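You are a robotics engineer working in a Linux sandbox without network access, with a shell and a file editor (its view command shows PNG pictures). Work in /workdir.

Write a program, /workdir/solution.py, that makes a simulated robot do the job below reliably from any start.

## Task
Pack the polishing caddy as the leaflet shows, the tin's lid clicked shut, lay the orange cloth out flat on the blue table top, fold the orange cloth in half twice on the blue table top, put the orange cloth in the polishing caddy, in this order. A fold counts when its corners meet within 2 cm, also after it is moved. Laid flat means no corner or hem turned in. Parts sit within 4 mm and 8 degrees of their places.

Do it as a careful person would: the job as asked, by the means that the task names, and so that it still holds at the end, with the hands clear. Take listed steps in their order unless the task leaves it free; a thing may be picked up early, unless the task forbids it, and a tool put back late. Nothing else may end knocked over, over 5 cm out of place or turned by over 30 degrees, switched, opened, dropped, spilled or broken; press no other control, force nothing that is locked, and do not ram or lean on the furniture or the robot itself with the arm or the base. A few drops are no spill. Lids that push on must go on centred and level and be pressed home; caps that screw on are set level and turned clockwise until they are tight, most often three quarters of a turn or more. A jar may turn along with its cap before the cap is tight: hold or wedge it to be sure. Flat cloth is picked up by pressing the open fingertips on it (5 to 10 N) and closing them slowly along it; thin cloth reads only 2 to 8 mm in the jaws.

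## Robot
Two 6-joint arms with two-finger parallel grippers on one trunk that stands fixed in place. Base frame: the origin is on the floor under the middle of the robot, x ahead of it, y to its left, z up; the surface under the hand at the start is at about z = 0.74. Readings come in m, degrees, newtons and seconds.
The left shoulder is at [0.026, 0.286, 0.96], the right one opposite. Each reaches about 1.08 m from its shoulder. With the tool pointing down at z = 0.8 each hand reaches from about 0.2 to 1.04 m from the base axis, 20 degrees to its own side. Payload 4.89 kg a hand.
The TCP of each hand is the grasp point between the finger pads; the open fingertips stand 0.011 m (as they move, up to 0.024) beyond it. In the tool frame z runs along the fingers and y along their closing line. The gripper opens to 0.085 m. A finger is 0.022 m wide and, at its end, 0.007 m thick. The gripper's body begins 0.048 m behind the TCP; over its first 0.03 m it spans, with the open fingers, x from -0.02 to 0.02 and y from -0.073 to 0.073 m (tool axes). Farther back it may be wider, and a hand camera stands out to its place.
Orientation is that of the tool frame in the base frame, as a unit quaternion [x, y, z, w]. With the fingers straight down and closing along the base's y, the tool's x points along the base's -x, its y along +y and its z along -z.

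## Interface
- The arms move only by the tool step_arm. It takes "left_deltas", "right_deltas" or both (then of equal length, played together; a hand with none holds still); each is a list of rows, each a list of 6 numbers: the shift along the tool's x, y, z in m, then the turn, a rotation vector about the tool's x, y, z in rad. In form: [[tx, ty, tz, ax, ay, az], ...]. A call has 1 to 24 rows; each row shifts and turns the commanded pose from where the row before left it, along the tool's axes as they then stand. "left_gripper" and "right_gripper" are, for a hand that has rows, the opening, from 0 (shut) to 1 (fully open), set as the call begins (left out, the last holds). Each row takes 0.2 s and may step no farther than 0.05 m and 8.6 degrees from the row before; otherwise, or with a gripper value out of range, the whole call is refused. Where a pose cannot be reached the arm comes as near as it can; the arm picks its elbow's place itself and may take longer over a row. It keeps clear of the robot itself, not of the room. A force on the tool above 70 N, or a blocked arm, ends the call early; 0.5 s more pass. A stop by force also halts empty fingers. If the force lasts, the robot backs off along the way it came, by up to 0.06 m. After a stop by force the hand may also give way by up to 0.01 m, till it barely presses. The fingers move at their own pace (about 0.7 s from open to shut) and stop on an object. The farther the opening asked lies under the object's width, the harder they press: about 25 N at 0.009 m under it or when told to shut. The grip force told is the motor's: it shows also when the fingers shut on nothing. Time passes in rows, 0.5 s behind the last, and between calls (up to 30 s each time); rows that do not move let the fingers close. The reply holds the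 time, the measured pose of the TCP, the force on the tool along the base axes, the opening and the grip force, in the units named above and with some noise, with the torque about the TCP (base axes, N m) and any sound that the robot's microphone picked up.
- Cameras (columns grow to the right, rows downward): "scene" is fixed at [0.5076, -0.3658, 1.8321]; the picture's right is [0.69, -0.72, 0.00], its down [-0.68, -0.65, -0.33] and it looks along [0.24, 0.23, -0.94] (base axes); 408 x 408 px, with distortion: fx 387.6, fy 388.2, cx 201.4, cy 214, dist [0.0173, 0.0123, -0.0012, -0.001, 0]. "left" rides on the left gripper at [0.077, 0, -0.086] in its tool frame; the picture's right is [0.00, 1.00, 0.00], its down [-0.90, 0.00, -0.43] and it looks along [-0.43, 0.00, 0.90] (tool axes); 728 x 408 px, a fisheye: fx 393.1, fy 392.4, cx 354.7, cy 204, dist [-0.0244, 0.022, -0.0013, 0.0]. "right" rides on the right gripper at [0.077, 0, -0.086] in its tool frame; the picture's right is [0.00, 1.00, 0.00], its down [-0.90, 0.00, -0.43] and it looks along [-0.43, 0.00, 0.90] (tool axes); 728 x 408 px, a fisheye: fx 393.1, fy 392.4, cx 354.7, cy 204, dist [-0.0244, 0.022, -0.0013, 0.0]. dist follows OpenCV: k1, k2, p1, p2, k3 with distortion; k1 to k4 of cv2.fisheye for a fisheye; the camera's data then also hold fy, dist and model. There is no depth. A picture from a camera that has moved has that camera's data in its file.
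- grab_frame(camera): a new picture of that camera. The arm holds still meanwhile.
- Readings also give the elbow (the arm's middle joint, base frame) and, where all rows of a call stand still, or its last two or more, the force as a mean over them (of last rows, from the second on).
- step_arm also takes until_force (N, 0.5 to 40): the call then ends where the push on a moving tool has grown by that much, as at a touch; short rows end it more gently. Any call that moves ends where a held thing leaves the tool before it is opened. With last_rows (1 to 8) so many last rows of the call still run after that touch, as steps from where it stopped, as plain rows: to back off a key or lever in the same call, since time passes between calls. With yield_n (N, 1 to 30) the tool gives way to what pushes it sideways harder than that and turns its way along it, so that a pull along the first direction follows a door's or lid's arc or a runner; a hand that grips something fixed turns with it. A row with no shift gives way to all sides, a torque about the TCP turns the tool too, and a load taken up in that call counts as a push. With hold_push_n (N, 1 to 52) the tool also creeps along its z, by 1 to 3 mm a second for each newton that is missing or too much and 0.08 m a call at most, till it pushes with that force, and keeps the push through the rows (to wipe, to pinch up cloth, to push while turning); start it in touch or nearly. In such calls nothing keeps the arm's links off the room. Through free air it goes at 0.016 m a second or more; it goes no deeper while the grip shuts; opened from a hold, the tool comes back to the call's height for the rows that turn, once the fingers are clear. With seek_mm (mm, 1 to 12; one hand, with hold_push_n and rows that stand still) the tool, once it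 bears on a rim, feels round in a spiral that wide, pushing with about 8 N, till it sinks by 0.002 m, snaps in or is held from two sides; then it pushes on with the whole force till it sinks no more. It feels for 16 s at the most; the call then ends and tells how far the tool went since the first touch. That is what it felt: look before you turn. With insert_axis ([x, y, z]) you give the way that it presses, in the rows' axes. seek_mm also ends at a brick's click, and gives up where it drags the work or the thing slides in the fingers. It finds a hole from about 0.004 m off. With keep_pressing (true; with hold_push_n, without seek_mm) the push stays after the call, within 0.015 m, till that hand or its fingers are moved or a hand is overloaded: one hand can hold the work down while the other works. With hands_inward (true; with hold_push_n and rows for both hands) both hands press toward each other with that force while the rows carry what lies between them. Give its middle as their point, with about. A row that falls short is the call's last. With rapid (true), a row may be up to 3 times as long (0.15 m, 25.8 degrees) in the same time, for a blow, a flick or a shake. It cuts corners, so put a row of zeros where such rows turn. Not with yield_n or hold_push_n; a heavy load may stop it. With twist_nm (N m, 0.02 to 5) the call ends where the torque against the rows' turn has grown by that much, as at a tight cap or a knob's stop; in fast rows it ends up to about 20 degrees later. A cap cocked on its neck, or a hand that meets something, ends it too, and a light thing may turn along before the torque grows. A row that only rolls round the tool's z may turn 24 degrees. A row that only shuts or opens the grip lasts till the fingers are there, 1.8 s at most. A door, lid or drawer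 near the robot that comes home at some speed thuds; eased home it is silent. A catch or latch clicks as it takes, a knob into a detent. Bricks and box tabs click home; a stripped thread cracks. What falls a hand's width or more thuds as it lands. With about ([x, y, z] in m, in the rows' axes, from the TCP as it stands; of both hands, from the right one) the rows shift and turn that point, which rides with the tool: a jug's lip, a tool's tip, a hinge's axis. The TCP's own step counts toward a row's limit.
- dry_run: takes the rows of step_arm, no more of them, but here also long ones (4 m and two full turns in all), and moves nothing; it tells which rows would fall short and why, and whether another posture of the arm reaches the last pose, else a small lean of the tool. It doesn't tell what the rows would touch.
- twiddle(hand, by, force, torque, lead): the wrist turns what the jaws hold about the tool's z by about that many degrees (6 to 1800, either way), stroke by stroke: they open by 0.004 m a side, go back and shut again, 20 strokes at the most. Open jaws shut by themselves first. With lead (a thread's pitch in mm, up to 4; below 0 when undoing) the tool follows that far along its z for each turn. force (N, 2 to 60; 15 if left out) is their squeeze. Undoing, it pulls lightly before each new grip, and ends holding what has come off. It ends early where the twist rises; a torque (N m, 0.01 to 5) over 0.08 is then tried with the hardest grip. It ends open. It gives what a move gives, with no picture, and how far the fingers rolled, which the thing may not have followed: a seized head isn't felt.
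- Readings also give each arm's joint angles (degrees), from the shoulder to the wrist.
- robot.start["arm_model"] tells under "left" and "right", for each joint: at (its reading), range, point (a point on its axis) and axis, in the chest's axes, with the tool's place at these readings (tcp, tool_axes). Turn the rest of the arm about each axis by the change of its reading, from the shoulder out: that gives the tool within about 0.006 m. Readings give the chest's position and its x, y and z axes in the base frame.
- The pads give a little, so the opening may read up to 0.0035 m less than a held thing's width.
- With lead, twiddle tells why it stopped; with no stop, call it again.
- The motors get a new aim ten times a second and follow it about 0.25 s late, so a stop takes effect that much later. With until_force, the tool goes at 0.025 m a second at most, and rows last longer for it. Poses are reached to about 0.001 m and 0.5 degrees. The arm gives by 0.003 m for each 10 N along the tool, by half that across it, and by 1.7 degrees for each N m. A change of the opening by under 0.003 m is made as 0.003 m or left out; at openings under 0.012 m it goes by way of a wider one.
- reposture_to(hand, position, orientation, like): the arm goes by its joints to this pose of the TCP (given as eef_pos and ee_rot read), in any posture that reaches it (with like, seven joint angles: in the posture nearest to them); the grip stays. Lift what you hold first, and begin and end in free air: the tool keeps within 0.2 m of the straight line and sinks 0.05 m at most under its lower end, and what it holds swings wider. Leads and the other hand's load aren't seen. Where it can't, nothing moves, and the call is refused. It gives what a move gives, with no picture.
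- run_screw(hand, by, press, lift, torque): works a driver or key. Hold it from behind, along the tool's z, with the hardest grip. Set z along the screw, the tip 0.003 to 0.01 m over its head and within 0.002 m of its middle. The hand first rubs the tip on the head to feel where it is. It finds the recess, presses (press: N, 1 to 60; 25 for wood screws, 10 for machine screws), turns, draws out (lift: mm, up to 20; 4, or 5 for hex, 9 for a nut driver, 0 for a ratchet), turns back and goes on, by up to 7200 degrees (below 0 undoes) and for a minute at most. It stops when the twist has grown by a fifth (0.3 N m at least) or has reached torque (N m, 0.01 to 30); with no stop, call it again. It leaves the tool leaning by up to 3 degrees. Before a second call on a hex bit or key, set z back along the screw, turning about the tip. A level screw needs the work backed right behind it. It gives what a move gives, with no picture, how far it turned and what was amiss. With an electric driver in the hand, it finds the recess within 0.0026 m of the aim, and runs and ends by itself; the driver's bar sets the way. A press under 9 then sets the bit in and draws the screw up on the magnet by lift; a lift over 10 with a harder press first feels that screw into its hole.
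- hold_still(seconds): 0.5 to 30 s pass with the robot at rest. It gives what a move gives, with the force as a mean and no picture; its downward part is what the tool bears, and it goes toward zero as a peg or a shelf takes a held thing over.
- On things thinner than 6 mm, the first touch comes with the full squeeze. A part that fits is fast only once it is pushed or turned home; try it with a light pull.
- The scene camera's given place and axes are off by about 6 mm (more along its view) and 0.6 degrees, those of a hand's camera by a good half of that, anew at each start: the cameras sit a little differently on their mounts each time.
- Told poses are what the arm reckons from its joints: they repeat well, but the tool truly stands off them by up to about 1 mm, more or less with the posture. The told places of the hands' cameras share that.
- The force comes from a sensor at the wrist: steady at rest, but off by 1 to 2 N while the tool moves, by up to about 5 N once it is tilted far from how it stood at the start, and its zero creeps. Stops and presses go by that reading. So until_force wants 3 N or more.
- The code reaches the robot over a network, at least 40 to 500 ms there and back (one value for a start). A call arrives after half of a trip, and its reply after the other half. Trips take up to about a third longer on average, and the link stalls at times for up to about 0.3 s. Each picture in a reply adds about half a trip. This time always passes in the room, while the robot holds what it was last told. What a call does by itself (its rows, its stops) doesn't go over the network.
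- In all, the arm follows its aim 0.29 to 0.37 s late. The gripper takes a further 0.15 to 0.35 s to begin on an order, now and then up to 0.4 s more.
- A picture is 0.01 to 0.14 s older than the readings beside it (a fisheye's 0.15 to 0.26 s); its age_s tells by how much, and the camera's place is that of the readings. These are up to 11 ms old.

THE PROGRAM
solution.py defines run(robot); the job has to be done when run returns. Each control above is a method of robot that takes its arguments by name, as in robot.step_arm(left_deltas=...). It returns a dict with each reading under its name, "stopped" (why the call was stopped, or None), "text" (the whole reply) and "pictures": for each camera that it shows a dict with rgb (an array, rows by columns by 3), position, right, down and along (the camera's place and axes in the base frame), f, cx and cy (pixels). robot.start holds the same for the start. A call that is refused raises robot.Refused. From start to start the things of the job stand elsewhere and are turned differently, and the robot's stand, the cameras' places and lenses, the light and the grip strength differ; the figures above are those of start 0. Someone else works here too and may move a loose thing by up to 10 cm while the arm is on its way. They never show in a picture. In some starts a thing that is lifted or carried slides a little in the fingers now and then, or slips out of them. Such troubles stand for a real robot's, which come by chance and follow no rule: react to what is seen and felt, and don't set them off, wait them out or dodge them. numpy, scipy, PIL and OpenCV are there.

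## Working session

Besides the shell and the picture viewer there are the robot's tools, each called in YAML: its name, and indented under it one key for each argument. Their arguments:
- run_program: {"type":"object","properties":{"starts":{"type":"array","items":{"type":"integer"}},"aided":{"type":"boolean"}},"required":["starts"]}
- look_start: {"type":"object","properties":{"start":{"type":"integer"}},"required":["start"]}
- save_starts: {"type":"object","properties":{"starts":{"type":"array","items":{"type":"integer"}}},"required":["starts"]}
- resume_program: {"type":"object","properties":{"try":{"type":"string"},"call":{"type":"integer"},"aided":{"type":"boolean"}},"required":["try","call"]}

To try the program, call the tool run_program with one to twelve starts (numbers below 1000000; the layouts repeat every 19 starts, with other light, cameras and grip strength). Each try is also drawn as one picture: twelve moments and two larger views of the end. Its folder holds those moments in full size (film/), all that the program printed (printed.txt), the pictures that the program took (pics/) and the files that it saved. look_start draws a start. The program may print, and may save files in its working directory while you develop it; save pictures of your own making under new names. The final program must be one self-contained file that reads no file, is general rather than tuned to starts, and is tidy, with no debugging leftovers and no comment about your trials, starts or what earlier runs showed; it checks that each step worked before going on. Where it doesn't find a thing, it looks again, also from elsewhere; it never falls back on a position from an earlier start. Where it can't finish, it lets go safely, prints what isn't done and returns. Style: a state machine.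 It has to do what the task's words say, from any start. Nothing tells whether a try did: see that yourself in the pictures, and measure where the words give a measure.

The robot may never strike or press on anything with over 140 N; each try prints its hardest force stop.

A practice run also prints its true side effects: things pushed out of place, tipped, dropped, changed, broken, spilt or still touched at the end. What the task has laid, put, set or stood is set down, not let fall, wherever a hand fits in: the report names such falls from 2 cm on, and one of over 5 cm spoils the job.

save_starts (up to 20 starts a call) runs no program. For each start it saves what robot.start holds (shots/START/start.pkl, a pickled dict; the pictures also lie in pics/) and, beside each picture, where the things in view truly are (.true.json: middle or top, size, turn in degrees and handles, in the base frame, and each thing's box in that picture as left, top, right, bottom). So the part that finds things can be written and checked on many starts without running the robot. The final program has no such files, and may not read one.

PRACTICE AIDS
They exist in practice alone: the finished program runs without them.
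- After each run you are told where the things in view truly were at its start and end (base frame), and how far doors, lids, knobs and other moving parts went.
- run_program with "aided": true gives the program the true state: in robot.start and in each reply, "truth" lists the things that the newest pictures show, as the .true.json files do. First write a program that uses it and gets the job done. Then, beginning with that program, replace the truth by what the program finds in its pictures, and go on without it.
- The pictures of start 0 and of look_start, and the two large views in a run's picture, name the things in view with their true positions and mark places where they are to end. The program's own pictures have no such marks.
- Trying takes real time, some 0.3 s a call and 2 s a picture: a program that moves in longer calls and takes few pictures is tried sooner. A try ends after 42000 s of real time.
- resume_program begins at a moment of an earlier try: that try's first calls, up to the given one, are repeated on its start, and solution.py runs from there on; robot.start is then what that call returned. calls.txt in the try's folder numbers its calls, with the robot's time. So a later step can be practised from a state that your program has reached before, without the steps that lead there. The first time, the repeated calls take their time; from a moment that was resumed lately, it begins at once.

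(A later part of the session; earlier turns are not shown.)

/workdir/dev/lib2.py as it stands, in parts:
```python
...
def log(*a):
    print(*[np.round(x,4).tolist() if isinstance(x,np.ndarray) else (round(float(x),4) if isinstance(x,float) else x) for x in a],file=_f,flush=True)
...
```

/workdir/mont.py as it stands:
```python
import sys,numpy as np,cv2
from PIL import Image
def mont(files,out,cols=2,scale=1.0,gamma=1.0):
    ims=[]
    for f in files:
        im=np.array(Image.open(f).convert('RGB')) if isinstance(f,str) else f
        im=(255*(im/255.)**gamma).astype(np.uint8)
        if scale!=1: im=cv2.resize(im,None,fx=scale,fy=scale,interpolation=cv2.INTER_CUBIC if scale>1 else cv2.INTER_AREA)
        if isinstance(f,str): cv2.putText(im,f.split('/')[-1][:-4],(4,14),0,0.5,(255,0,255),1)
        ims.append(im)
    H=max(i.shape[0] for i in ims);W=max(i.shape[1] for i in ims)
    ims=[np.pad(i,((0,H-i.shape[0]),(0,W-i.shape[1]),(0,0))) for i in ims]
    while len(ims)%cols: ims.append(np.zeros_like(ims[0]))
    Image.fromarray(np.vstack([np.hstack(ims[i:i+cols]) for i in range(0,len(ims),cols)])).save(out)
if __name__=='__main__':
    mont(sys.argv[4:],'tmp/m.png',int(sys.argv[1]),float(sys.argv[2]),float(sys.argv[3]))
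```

run_program:
  starts: [16,35,54,73,92,111,130,149,168,187,206,225]
  aided: true

```text
start 16: the program ran to its end; ended at 98 s after 40 calls; force stops 0; side effects: none; picture: runs/010_start16/film.png
truly, at the start (base frame, m): polishing caddy middle [0.789, -0.351, 0.755], turned 21.0 degrees; wax tin middle [0.74, 0.288, 0.757], turned -71.0 degrees; polish bottle middle [0.84, 0.263, 0.788], turned -67.0 degrees; tire shine bottle middle [0.956, 0.225, 0.783], turned 150.0 degrees; glass cleaner bottle middle [0.62, 0.373, 0.778], turned 99.0 degrees; wax tin lid middle [0.595, 0.231, 0.746], turned -145.0 degrees; orange cloth middle [0.658, 0.021, 0.743], its own corners [[0.52, 0.133, 0.741], [0.546, -0.173, 0.747], [0.639, 0.113, 0.742], [0.827, 0.153, 0.741]], 64% lying open; blue table top top [0.86, -0.02, 0.74], turned -90.0 degrees; polishing caddy top [0.801, -0.383, 0.744], turned 21.0 degrees
truly, at the end (base frame, m): polishing caddy middle [0.789, -0.351, 0.755], turned 21.0 degrees; wax tin middle [0.74, 0.288, 0.757], turned -71.0 degrees; polish bottle middle [0.84, 0.263, 0.788], turned -67.0 degrees; tire shine bottle middle [0.956, 0.225, 0.783], turned 150.0 degrees; glass cleaner bottle middle [0.62, 0.373, 0.778], turned 99.0 degrees; wax tin lid middle [0.595, 0.231, 0.746], turned -145.0 degrees; orange cloth middle [0.641, 0.058, 0.747], its own corners [[0.549, -0.042, 0.741], [0.59, -0.079, 0.741], [0.511, 0.106, 0.741], [0.723, 0.17, 0.746]], 39% lying open; blue table top top [0.86, -0.02, 0.74], turned -90.0 degrees; polishing caddy top [0.801, -0.383, 0.744], turned 21.0 degrees

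start 35: the program ran to its end; ended at 95 s after 40 calls; force stops 0; side effects: none; picture: runs/010_start35/film.png
truly, at the start (base frame, m): polishing caddy middle [0.789, -0.351, 0.755], turned 21.0 degrees; wax tin middle [0.74, 0.288, 0.757], turned -71.0 degrees; polish bottle middle [0.84, 0.263, 0.788], turned -67.0 degrees; tire shine bottle middle [0.956, 0.225, 0.783], turned 150.0 degrees; glass cleaner bottle middle [0.62, 0.373, 0.778], turned 99.0 degrees; wax tin lid middle [0.595, 0.231, 0.746], turned -145.0 degrees; orange cloth middle [0.658, 0.021, 0.743], its own corners [[0.52, 0.133, 0.741], [0.546, -0.173, 0.747], [0.639, 0.113, 0.742], [0.827, 0.153, 0.741]], 64% lying open; blue table top top [0.86, -0.02, 0.74], turned -90.0 degrees; polishing caddy top [0.801, -0.383, 0.744], turned 21.0 degrees
truly, at the end (base frame, m): polishing caddy middle [0.789, -0.351, 0.755], turned 21.0 degrees; wax tin middle [0.74, 0.288, 0.757], turned -71.0 degrees; polish bottle middle [0.84, 0.263, 0.788], turned -67.0 degrees; tire shine bottle middle [0.956, 0.225, 0.783], turned 150.0 degrees; glass cleaner bottle middle [0.62, 0.373, 0.778], turned 99.0 degrees; wax tin lid middle [0.595, 0.231, 0.746], turned -145.0 degrees; orange cloth middle [0.647, 0.067, 0.747], its own corners [[0.568, -0.043, 0.741], [0.577, -0.039, 0.741], [0.527, 0.088, 0.741], [0.698, 0.131, 0.746]], 34% lying open; blue table top top [0.86, -0.02, 0.74], turned -90.0 degrees; polishing caddy top [0.801, -0.383, 0.744], turned 21.0 degrees

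start 54: the program ran to its end; ended at 92 s after 40 calls; force stops 0; side effects: none; picture: runs/010_start54/film.png
truly, at the start (base frame, m): polishing caddy middle [0.788, -0.352, 0.755], turned 21.0 degrees; wax tin middle [0.74, 0.288, 0.757], turned -71.0 degrees; polish bottle middle [0.84, 0.262, 0.788], turned -67.0 degrees; tire shine bottle middle [0.957, 0.225, 0.783], turned 150.0 degrees; glass cleaner bottle middle [0.621, 0.373, 0.778], turned 99.0 degrees; wax tin lid middle [0.595, 0.231, 0.746], turned -145.0 degrees; orange cloth middle [0.658, 0.02, 0.743], its own corners [[0.52, 0.133, 0.741], [0.546, -0.174, 0.747], [0.639, 0.113, 0.742], [0.828, 0.153, 0.741]], 64% lying open; blue table top top [0.86, -0.02, 0.74], turned -90.0 degrees; polishing caddy top [0.801, -0.383, 0.744], turned 21.0 degrees
truly, at the end (base frame, m): polishing caddy middle [0.788, -0.352, 0.755], turned 21.0 degrees; wax tin middle [0.74, 0.288, 0.757], turned -71.0 degrees; polish bottle middle [0.84, 0.262, 0.788], turned -67.0 degrees; tire shine bottle middle [0.957, 0.225, 0.783], turned 150.0 degrees; glass cleaner bottle middle [0.621, 0.373, 0.778], turned 99.0 degrees; wax tin lid middle [0.595, 0.231, 0.746], turned -145.0 degrees; orange cloth middle [0.645, 0.077, 0.747], its own corners [[0.559, -0.041, 0.741], [0.59, -0.052, 0.741], [0.528, 0.143, 0.741], [0.713, 0.065, 0.747]], 37% lying open; blue table top top [0.86, -0.02, 0.74], turned -90.0 degrees; polishing caddy top [0.801, -0.383, 0.744], turned 21.0 degrees

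start 73: the program ran to its end; ended at 82 s after 40 calls; force stops 0; side effects: none; picture: runs/010_start73/film.png
truly, at the start (base frame, m): polishing caddy middle [0.788, -0.352, 0.755], turned 21.0 degrees; wax tin middle [0.74, 0.288, 0.757], turned -71.0 degrees; polish bottle middle [0.84, 0.262, 0.788], turned -67.0 degrees; tire shine bottle middle [0.957, 0.225, 0.783], turned 150.0 degrees; glass cleaner bottle middle [0.621, 0.373, 0.778], turned 99.0 degrees; wax tin lid middle [0.595, 0.231, 0.746], turned -145.0 degrees; orange cloth middle [0.658, 0.02, 0.743], its own corners [[0.52, 0.133, 0.741], [0.546, -0.174, 0.747], [0.639, 0.113, 0.742], [0.828, 0.153, 0.741]], 64% lying open; blue table top top [0.86, -0.02, 0.74], turned -90.0 degrees; polishing caddy top [0.801, -0.383, 0.744], turned 21.0 degrees
truly, at the end (base frame, m): polishing caddy middle [0.788, -0.352, 0.755], turned 21.0 degrees; wax tin middle [0.74, 0.288, 0.757], turned -71.0 degrees; polish bottle middle [0.84, 0.262, 0.788], turned -67.0 degrees; tire shine bottle middle [0.957, 0.225, 0.783], turned 150.0 degrees; glass cleaner bottle middle [0.621, 0.373, 0.778], turned 99.0 degrees; wax tin lid middle [0.595, 0.231, 0.746], turned -145.0 degrees; orange cloth middle [0.658, 0.05, 0.747], its own corners [[0.685, 0.12, 0.749], [0.579, 0.098, 0.741], [0.575, -0.056, 0.741], [0.582, -0.045, 0.743]], 31% lying open; blue table top top [0.86, -0.02, 0.74], turned -90.0 degrees; polishing caddy top [0.801, -0.383, 0.744], turned 21.0 degrees

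start 92: the program ran to its end; ended at 94 s after 40 calls; force stops 0; side effects: none; picture: runs/010_start92/film.png
truly, at the start (base frame, m): polishing caddy middle [0.789, -0.351, 0.755], turned 21.0 degrees; wax tin middle [0.74, 0.288, 0.757], turned -71.0 degrees; polish bottle middle [0.84, 0.263, 0.788], turned -67.0 degrees; tire shine bottle middle [0.956, 0.225, 0.783], turned 150.0 degrees; glass cleaner bottle middle [0.62, 0.373, 0.778], turned 99.0 degrees; wax tin lid middle [0.595, 0.231, 0.746], turned -145.0 degrees; orange cloth middle [0.658, 0.021, 0.743], its own corners [[0.52, 0.133, 0.741], [0.546, -0.173, 0.747], [0.639, 0.113, 0.742], [0.827, 0.153, 0.741]], 64% lying open; blue table top top [0.86, -0.02, 0.74], turned -90.0 degrees; polishing caddy top [0.801, -0.383, 0.744], turned 21.0 degrees
truly, at the end (base frame, m): polishing caddy middle [0.789, -0.351, 0.755], turned 21.0 degrees; wax tin middle [0.74, 0.288, 0.757], turned -71.0 degrees; polish bottle middle [0.84, 0.263, 0.788], turned -67.0 degrees; tire shine bottle middle [0.956, 0.225, 0.783], turned 150.0 degrees; glass cleaner bottle middle [0.62, 0.373, 0.778], turned 99.0 degrees; wax tin lid middle [0.595, 0.231, 0.746], turned -145.0 degrees; orange cloth middle [0.646, 0.072, 0.749], its own corners [[0.576, -0.047, 0.744], [0.576, -0.042, 0.741], [0.525, 0.112, 0.741], [0.666, 0.059, 0.744]], 34% lying open; blue table top top [0.86, -0.02, 0.74], turned -90.0 degrees; polishing caddy top [0.801, -0.383, 0.744], turned 21.0 degrees

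start 111: the program ran to its end; ended at 86 s after 40 calls; force stops 0; side effects: none; picture: runs/010_start111/film.png
truly, at the start (base frame, m): polishing caddy middle [0.789, -0.351, 0.755], turned 21.0 degrees; wax tin middle [0.74, 0.288, 0.757], turned -71.0 degrees; polish bottle middle [0.84, 0.263, 0.788], turned -67.0 degrees; tire shine bottle middle [0.956, 0.225, 0.783], turned 150.0 degrees; glass cleaner bottle middle [0.62, 0.373, 0.778], turned 99.0 degrees; wax tin lid middle [0.595, 0.231, 0.746], turned -145.0 degrees; orange cloth middle [0.658, 0.021, 0.743], its own corners [[0.52, 0.133, 0.741], [0.546, -0.173, 0.747], [0.639, 0.113, 0.742], [0.827, 0.153, 0.741]], 64% lying open; blue table top top [0.86, -0.02, 0.74], turned -90.0 degrees; polishing caddy top [0.801, -0.383, 0.744], turned 21.0 degrees
truly, at the end (base frame, m): polishing caddy middle [0.789, -0.351, 0.755], turned 21.0 degrees; wax tin middle [0.74, 0.288, 0.757], turned -71.0 degrees; polish bottle middle [0.84, 0.263, 0.788], turned -67.0 degrees; tire shine bottle middle [0.956, 0.225, 0.783], turned 150.0 degrees; glass cleaner bottle middle [0.62, 0.373, 0.778], turned 99.0 degrees; wax tin lid middle [0.595, 0.231, 0.746], turned -145.0 degrees; orange cloth middle [0.654, 0.076, 0.748], its own corners [[0.571, -0.045, 0.741], [0.592, -0.048, 0.741], [0.536, 0.175, 0.741], [0.704, 0.053, 0.744]], 37% lying open; blue table top top [0.86, -0.02, 0.74], turned -90.0 degrees; polishing caddy top [0.801, -0.383, 0.744], turned 21.0 degrees

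start 130: the program ran to its end; ended at 97 s after 40 calls; force stops 0; side effects: none; picture: runs/010_start130/film.png
truly, at the start (base frame, m): polishing caddy middle [0.788, -0.352, 0.755], turned 21.0 degrees; wax tin middle [0.74, 0.288, 0.757], turned -71.0 degrees; polish bottle middle [0.84, 0.262, 0.788], turned -67.0 degrees; tire shine bottle middle [0.957, 0.225, 0.783], turned 150.0 degrees; glass cleaner bottle middle [0.621, 0.373, 0.778], turned 99.0 degrees; wax tin lid middle [0.595, 0.231, 0.746], turned -145.0 degrees; orange cloth middle [0.658, 0.02, 0.743], its own corners [[0.52, 0.133, 0.741], [0.546, -0.174, 0.747], [0.639, 0.113, 0.742], [0.828, 0.153, 0.741]], 64% lying open; blue table top top [0.86, -0.02, 0.74], turned -90.0 degrees; polishing caddy top [0.801, -0.383, 0.744], turned 21.0 degrees
truly, at the end (base frame, m): polishing caddy middle [0.788, -0.352, 0.755], turned 21.0 degrees; wax tin middle [0.74, 0.288, 0.757], turned -71.0 degrees; polish bottle middle [0.84, 0.262, 0.788], turned -67.0 degrees; tire shine bottle middle [0.957, 0.225, 0.783], turned 150.0 degrees; glass cleaner bottle middle [0.621, 0.373, 0.778], turned 99.0 degrees; wax tin lid middle [0.595, 0.231, 0.746], turned -145.0 degrees; orange cloth middle [0.67, 0.057, 0.747], its own corners [[0.593, -0.04, 0.741], [0.596, -0.026, 0.741], [0.564, 0.034, 0.741], [0.668, 0.043, 0.743]], 30% lying open; blue table top top [0.86, -0.02, 0.74], turned -90.0 degrees; polishing caddy top [0.801, -0.383, 0.744], turned 21.0 degrees

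start 149: the program ran to its end; ended at 82 s after 40 calls; force stops 0; side effects: none; picture: runs/010_start149/film.png
truly, at the start (base frame, m): polishing caddy middle [0.788, -0.352, 0.755], turned 21.0 degrees; wax tin middle [0.74, 0.288, 0.757], turned -71.0 degrees; polish bottle middle [0.84, 0.262, 0.788], turned -67.0 degrees; tire shine bottle middle [0.957, 0.225, 0.783], turned 150.0 degrees; glass cleaner bottle middle [0.621, 0.373, 0.778], turned 99.0 degrees; wax tin lid middle [0.595, 0.231, 0.746], turned -145.0 degrees; orange cloth middle [0.658, 0.02, 0.743], its own corners [[0.52, 0.133, 0.741], [0.546, -0.174, 0.747], [0.639, 0.113, 0.742], [0.828, 0.153, 0.741]], 64% lying open; blue table top top [0.86, -0.02, 0.74], turned -90.0 degrees; polishing caddy top [0.801, -0.383, 0.744], turned 21.0 degrees
truly, at the end (base frame, m): polishing caddy middle [0.788, -0.352, 0.755], turned 21.0 degrees; wax tin middle [0.74, 0.288, 0.757], turned -71.0 degrees; polish bottle middle [0.84, 0.262, 0.788], turned -67.0 degrees; tire shine bottle middle [0.957, 0.225, 0.783], turned 150.0 degrees; glass cleaner bottle middle [0.621, 0.373, 0.778], turned 99.0 degrees; wax tin lid middle [0.595, 0.231, 0.746], turned -145.0 degrees; orange cloth middle [0.679, 0.051, 0.746], its own corners [[0.604, -0.042, 0.753], [0.604, -0.007, 0.741], [0.58, 0.031, 0.741], [0.614, -0.024, 0.741]], 30% lying open; blue table top top [0.86, -0.02, 0.74], turned -90.0 degrees; polishing caddy top [0.801, -0.383, 0.744], turned 21.0 degrees

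start 168: the program ran to its end; ended at 95 s after 39 calls; force stops 0; side effects: none; picture: runs/010_start168/film.png
truly, at the start (base frame, m): polishing caddy middle [0.788, -0.352, 0.755], turned 21.0 degrees; wax tin middle [0.74, 0.288, 0.757], turned -71.0 degrees; polish bottle middle [0.84, 0.262, 0.788], turned -67.0 degrees; tire shine bottle middle [0.957, 0.225, 0.783], turned 150.0 degrees; glass cleaner bottle middle [0.621, 0.373, 0.778], turned 99.0 degrees; wax tin lid middle [0.595, 0.231, 0.746], turned -145.0 degrees; orange cloth middle [0.658, 0.02, 0.743], its own corners [[0.52, 0.133, 0.741], [0.546, -0.174, 0.747], [0.639, 0.113, 0.742], [0.828, 0.153, 0.741]], 64% lying open; blue table top top [0.86, -0.02, 0.74], turned -90.0 degrees; polishing caddy top [0.801, -0.383, 0.744], turned 21.0 degrees
truly, at the end (base frame, m): polishing caddy middle [0.788, -0.352, 0.755], turned 21.0 degrees; wax tin middle [0.74, 0.288, 0.757], turned -71.0 degrees; polish bottle middle [0.84, 0.262, 0.788], turned -67.0 degrees; tire shine bottle middle [0.957, 0.225, 0.783], turned 150.0 degrees; glass cleaner bottle middle [0.621, 0.373, 0.778], turned 99.0 degrees; wax tin lid middle [0.595, 0.231, 0.746], turned -145.0 degrees; orange cloth middle [0.77, 0.099, 0.746], its own corners [[0.83, -0.005, 0.75], [0.789, -0.009, 0.741], [0.801, -0.003, 0.741], [0.734, 0.136, 0.785]], 29% lying open; blue table top top [0.86, -0.02, 0.74], turned -90.0 degrees; polishing caddy top [0.801, -0.383, 0.744], turned 21.0 degrees

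start 187: the program ran to its end; ended at 90 s after 39 calls; force stops 0; side effects: none; picture: runs/010_start187/film.png
truly, at the start (base frame, m): polishing caddy middle [0.788, -0.352, 0.755], turned 21.0 degrees; wax tin middle [0.74, 0.288, 0.757], turned -71.0 degrees; polish bottle middle [0.84, 0.262, 0.788], turned -67.0 degrees; tire shine bottle middle [0.957, 0.225, 0.783], turned 150.0 degrees; glass cleaner bottle middle [0.621, 0.373, 0.778], turned 99.0 degrees; wax tin lid middle [0.595, 0.231, 0.746], turned -145.0 degrees; orange cloth middle [0.658, 0.02, 0.743], its own corners [[0.52, 0.133, 0.741], [0.546, -0.174, 0.747], [0.639, 0.113, 0.742], [0.828, 0.153, 0.741]], 64% lying open; blue table top top [0.86, -0.02, 0.74], turned -90.0 degrees; polishing caddy top [0.801, -0.383, 0.744], turned 21.0 degrees
truly, at the end (base frame, m): polishing caddy middle [0.788, -0.352, 0.755], turned 21.0 degrees; wax tin middle [0.74, 0.288, 0.757], turned -71.0 degrees; polish bottle middle [0.84, 0.262, 0.788], turned -67.0 degrees; tire shine bottle middle [0.957, 0.225, 0.783], turned 150.0 degrees; glass cleaner bottle middle [0.621, 0.373, 0.778], turned 99.0 degrees; wax tin lid middle [0.595, 0.231, 0.746], turned -145.0 degrees; orange cloth middle [0.759, 0.091, 0.745], its own corners [[0.857, 0.004, 0.749], [0.803, -0.003, 0.741], [0.813, 0.005, 0.741], [0.721, 0.131, 0.764]], 29% lying open; blue table top top [0.86, -0.02, 0.74], turned -90.0 degrees; polishing caddy top [0.801, -0.383, 0.744], turned 21.0 degrees

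start 206: the program ran to its end; ended at 136 s after 59 calls; force stops 0; side effects: none; picture: runs/010_start206/film.png
truly, at the start (base frame, m): polishing caddy middle [0.789, -0.351, 0.755], turned 21.0 degrees; wax tin middle [0.74, 0.288, 0.757], turned -71.0 degrees; polish bottle middle [0.84, 0.263, 0.788], turned -67.0 degrees; tire shine bottle middle [0.956, 0.225, 0.783], turned 150.0 degrees; glass cleaner bottle middle [0.62, 0.373, 0.778], turned 99.0 degrees; wax tin lid middle [0.595, 0.231, 0.746], turned -145.0 degrees; orange cloth middle [0.658, 0.021, 0.743], its own corners [[0.52, 0.133, 0.741], [0.546, -0.173, 0.747], [0.639, 0.113, 0.742], [0.827, 0.153, 0.741]], 64% lying open; blue table top top [0.86, -0.02, 0.74], turned -90.0 degrees; polishing caddy top [0.801, -0.383, 0.744], turned 21.0 degrees
truly, at the end (base frame, m): polishing caddy middle [0.789, -0.351, 0.755], turned 21.0 degrees; wax tin middle [0.74, 0.288, 0.757], turned -71.0 degrees; polish bottle middle [0.84, 0.263, 0.788], turned -67.0 degrees; tire shine bottle middle [0.956, 0.225, 0.783], turned 150.0 degrees; glass cleaner bottle middle [0.62, 0.373, 0.778], turned 99.0 degrees; wax tin lid middle [0.595, 0.231, 0.746], turned -145.0 degrees; orange cloth middle [0.803, -0.382, 0.749], its own corners [[0.903, -0.449, 0.75], [0.886, -0.439, 0.75], [0.901, -0.417, 0.748], [0.897, -0.425, 0.747]], 27% lying open; blue table top top [0.86, -0.02, 0.74], turned -90.0 degrees; polishing caddy top [0.801, -0.383, 0.744], turned 21.0 degrees; caddy leaflet middle [1.102, -0.24, 0.873], turned -102.0 degrees

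start 225: the program ran to its end; ended at 106 s after 55 calls; force stops 0; side effects: none; picture: runs/010_start225/film.png
truly, at the start (base frame, m): polishing caddy middle [0.788, -0.352, 0.755], turned 21.0 degrees; wax tin middle [0.74, 0.288, 0.757], turned -71.0 degrees; polish bottle middle [0.84, 0.262, 0.788], turned -67.0 degrees; tire shine bottle middle [0.957, 0.225, 0.783], turned 150.0 degrees; glass cleaner bottle middle [0.621, 0.373, 0.778], turned 99.0 degrees; wax tin lid middle [0.595, 0.231, 0.746], turned -145.0 degrees; orange cloth middle [0.658, 0.02, 0.743], its own corners [[0.52, 0.133, 0.741], [0.546, -0.174, 0.747], [0.639, 0.113, 0.742], [0.828, 0.153, 0.741]], 64% lying open; blue table top top [0.86, -0.02, 0.74], turned -90.0 degrees; polishing caddy top [0.801, -0.383, 0.744], turned 21.0 degrees
truly, at the end (base frame, m): polishing caddy middle [0.788, -0.352, 0.755], turned 21.0 degrees; wax tin middle [0.74, 0.288, 0.757], turned -71.0 degrees; polish bottle middle [0.84, 0.262, 0.788], turned -67.0 degrees; tire shine bottle middle [0.957, 0.225, 0.783], turned 150.0 degrees; glass cleaner bottle middle [0.621, 0.373, 0.778], turned 99.0 degrees; wax tin lid middle [0.595, 0.231, 0.746], turned -145.0 degrees; orange cloth middle [0.796, -0.382, 0.749], its own corners [[0.905, -0.436, 0.745], [0.876, -0.437, 0.75], [0.896, -0.399, 0.749], [0.9, -0.408, 0.747]], 28% lying open; blue table top top [0.86, -0.02, 0.74], turned -90.0 degrees; polishing caddy top [0.801, -0.383, 0.744], turned 21.0 degrees; caddy leaflet middle [1.102, -0.241, 0.873], turned -102.0 degrees
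```

```bash
cd /workdir; cat > sum.sh <<'E'
#!/bin/bash
# sum.sh RUN : one compact block per try
for f in $(ls runs/$1_start*/log.txt | sort -t t -k3 -n); do echo "$(head -1 $f) | $(grep -E '^(hang|over.|up.|in) t' $f | sed -E 's/^(\w+) t [0-9.]+ (.) .* w ([0-9.]+) gf ([0-9.]+).*/\1\2 \3/' | tr '\n' ';') $(grep -E '^(flat|fold1|fold2|end) own' $f | sed -E 's/ own .*open//; s/ out .*gap/ gap/' | tr '\n' ';')"; grep -E '^(gap|STOP|OFF|SHORT)' $f | head -8 | cut -c1-150 | tr -d ',' | tr '\n' ' '; echo; done
E
./sum.sh 010; python3 mont.py 4 0.45 1.0 runs/010_start16/p*half2_l.png runs/010_start16/p*half2_r.png runs/010_start16/p*fold2_l.png runs/010_start168/p*fold2_l.png runs/010_start206/p*fold2_l.png runs/010_start206/p*fold2_r.png runs/010_start206/p*shut3_l.png runs/010_start206/p*end_r.png runs/010_start225/p*fold2_l.png runs/010_start225/p*fold2_r.png runs/010_start225/p*up3_l.png runs/010_start225/p*end_r.png
```

```text
0 (1, ('noflip', 7, 0.032, 0.04), (0.06, 0.04, 1, 15)) | hangl 0.0024;hangr 0.0024;up1l 0.0024;up1r 0.0028;up2l 0.0015;up2r 0.0024;over2l 0.0015;over2r 0.0024; flat 0.99 top 0.751 gap 444;fold1 0.52 top 0.756 gap 324;fold2 0.39 top 0.773 gap 282;
gap1 [6 10 1] [8 8 0] [316 -4 0] [318 -6 -1] gap2 [174 212 5] [-79 185 0] [41 -37 0] [-212 -64 -5] 
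1 (-1, ('noflip', 7, 0.032, 0.04), (0.06, 0.04, 0, 15)) | hangl 0.0023;hangr 0.0023;up1l 0.0023;up1r 0.0023;up2l 0.0021;up2r 0.0023;over2l 0.0021;over2r 0.0023; flat 0.99 top 0.751 gap 445;fold1 0.52 top 0.756 gap 325;fold2 0.34 top 0.771 gap 217;
gap1 [4 9 0] [9 9 0] [316 -4 0] [321 -4 0] gap2 [130 174 5] [-50 127 0] [9 4 0] [-171 -43 -5] 
2 (1, ('noflip', 10, 0.032, 0.04), (0.05, 0.03, 1, 15)) | hangl 0.0024;hangr 0.0024;up1l 0.0028;up1r 0.0024;up2l 0.002;up2r 0.002;over2l 0.0016;over2r 0.0024; flat 0.99 top 0.75 gap 442;fold1 0.52 top 0.756 gap 323;fold2 0.37 top 0.784 gap 204;
gap1 [3 11 0] [8 8 0] [315 -2 0] [320 -5 0] gap2 [154 106 6] [-62 195 0] [31 -11 0] [-185 78 -6] 
3 (-1, ('noflip', 10, 0.032, 0.04), (0.05, 0.03, 0, 15)) | hangl 0.0024;hangr 0.0024;up1l 0.0027;up1r 0.0027;up2l 0.0027;up2r 0.0017;over2l 0.0027;over2r 0.0017; flat 1.0 top 0.754 gap 445;fold1 0.56 top 0.756 gap 335;fold2 0.31 top 0.778 gap 207;
gap1 [23 -26 7] [22 8 0] [313 -20 0] [312 14 -7] gap2 [-103 -165 -6] [-4 -154 0] [-106 -22 -8] [-7 -11 -2] 
4 (1, ('noflip', 8, 0.04, 0.05), (0.06, 0.04, 1, 0)) | hangl 0.0024;hangr 0.0024;up1l 0.0024;up1r 0.0024;up2l 0.0028;up2r 0.0024;over2l 0.0028;over2r 0.0024; flat 0.99 top 0.751 gap 444;fold1 0.52 top 0.756 gap 322;fold2 0.34 top 0.788 gap 167;
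gap1 [3 12 0] [7 8 0] [315 -2 0] [319 -6 0] gap2 [90 106 0] [-51 154 0] [0 5 -3] [-141 53 -3] 
5 (-1, ('noflip', 8, 0.04, 0.05), (0.06, 0.04, 0, 0)) | hangl 0.0023;hangr 0.0023;up1l 0.0029;up1r 0.0023;up2l 0.0029;up2r 0.0023;over2l 0.0029;over2r 0.0023; flat 0.99 top 0.751 gap 444;fold1 0.52 top 0.757 gap 325;fold2 0.37 top 0.775 gap 229;
gap1 [6 12 0] [9 7 -1] [316 -1 1] [319 -6 0] gap2 [133 98 3] [-56 223 0] [21 -3 0] [-168 122 -3] 
6 (1, ('noflip', 8, 0.032, 0.04), (0.07, 0.05, 1, 30)) | hangl 0.0024;hangr 0.0024;up1l 0.0028;up1r 0.0028;up2l 0.0028;up2r 0.0024;over2l 0.0028;over2r 0.0024; flat 1.0 top 0.752 gap 445;fold1 0.52 top 0.756 gap 323;fold2 0.3 top 0.773 gap 111;
gap1 [5 13 1] [8 7 0] [315 -2 0] [318 -8 -1] gap2 [75 83 2] [-32 60 0] [3 14 0] [-104 -9 -2] 
7 (-1, ('noflip', 8, 0.032, 0.04), (0.06, 0.03, 0, 30)) | hangl 0.0023;hangr 0.0023;up1l 0.0023;up1r 0.0023;up2l 0.0027;up2r 0.0031;over2l 0.0023;over2r 0.0031; flat 0.99 top 0.752 gap 444;fold1 0.52 top 0.757 gap 325;fold2 0.3 top 0.767 gap 77;
gap1 [6 13 0] [9 8 0] [316 -1 0] [319 -6 0] gap2 [10 18 -12] [-24 38 0] [0 35 -12] [-34 55 0] 
8 (1, ('flip', 8, 0.032, 0.04), (0.06, 0.04, 1, 15)) | hangl 0.0025;hangr 0.0025;up1l 0.0029;up1r 0.0029;over2l 0.0025;over2r 0.0025; flat 0.99 top 0.75 gap 444;fold1 0.52 top 0.757 gap 325;fold2 0.29 top 0.785 gap 174;
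gap1 [6 12 0] [9 9 0] [316 -2 0] [319 -5 0] gapflip [-127 110 35] [13 9 0] [-40 -10 -10] [100 -111 -45] gap2 [-96 141 35] [12 6 0] [-41 -4 -9] [67 -139 -44] 
9 (-1, ('flip', 8, 0.04, 0.05), (0.06, 0.04, 0, 15)) | hangl 0.0024;hangr 0.0024;up1l 0.0024;up1r 0.0024;over2l 0.0088;over2r 0.0024; flat 1.0 top 0.751 gap 444;fold1 0.52 top 0.768 gap 324;fold2 0.29 top 0.769 gap 186;
gap1 [6 14 0] [9 9 0] [315 -1 0] [318 -6 0] gapflip [-158 99 20] [9 9 0] [-53 -11 -10] [114 -101 -30] gap2 [-136 127 15] [10 8 0] [-54 -7 -8] [92 -126 -23] 
10 (1, ('spine', 8, 0, 0.05), (0.06, 0.04, 1, 15)) | hangl 0.0024;hangr 0.0024;up1l 0.0028;up1r 0.0028;up2l 0.0119;up2r 0.0053;up3r 0.0049;over3r 0.0049; flat 0.99 top 0.751 gap 444;fold1 0.52 top 0.757 gap 324;fold2 0.27 top 0.775 gap 31;end 0.27 top 0.778 gap 32;
gap1 [5 15 1] [8 11 0] [316 -3 0] [319 -7 -1] gap2 [4 17 -1] [8 9 -2] [10 17 1] [14 9 0] gapshut3 [6 17 -1] [9 8 -3] [12 18 2] [15 9 0] gap3 [-6 24 -3] [15 22 -2] [-17 10 0] [4 8 1] 
11 (-1, ('spine', 8, 0, 0.06), (0.06, 0.04, 0, 15)) | hangl 0.0024;hangr 0.0024;up1l 0.0024;up1r 0.0024;up2l 0.0068;up2r 0.0084;up3r 0.0028;over3r 0.0028; flat 0.99 top 0.752 gap 443;fold1 0.51 top 0.772 gap 330;fold2 0.29 top 0.783 gap 50;end 0.28 top 0.785 gap 42;
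gap1 [13 8 -2] [14 8 -1] [316 3 -1] [317 3 0] gap2 [23 34 -2] [35 30 -3] [-6 11 1] [6 7 0] gapshut3 [19 36 -2] [37 30 -2] [-17 13 0] [1 7 0] gap3 [-5 28 2] [20 38 -1] [-29 -1 5] [-4 9 2] 
```

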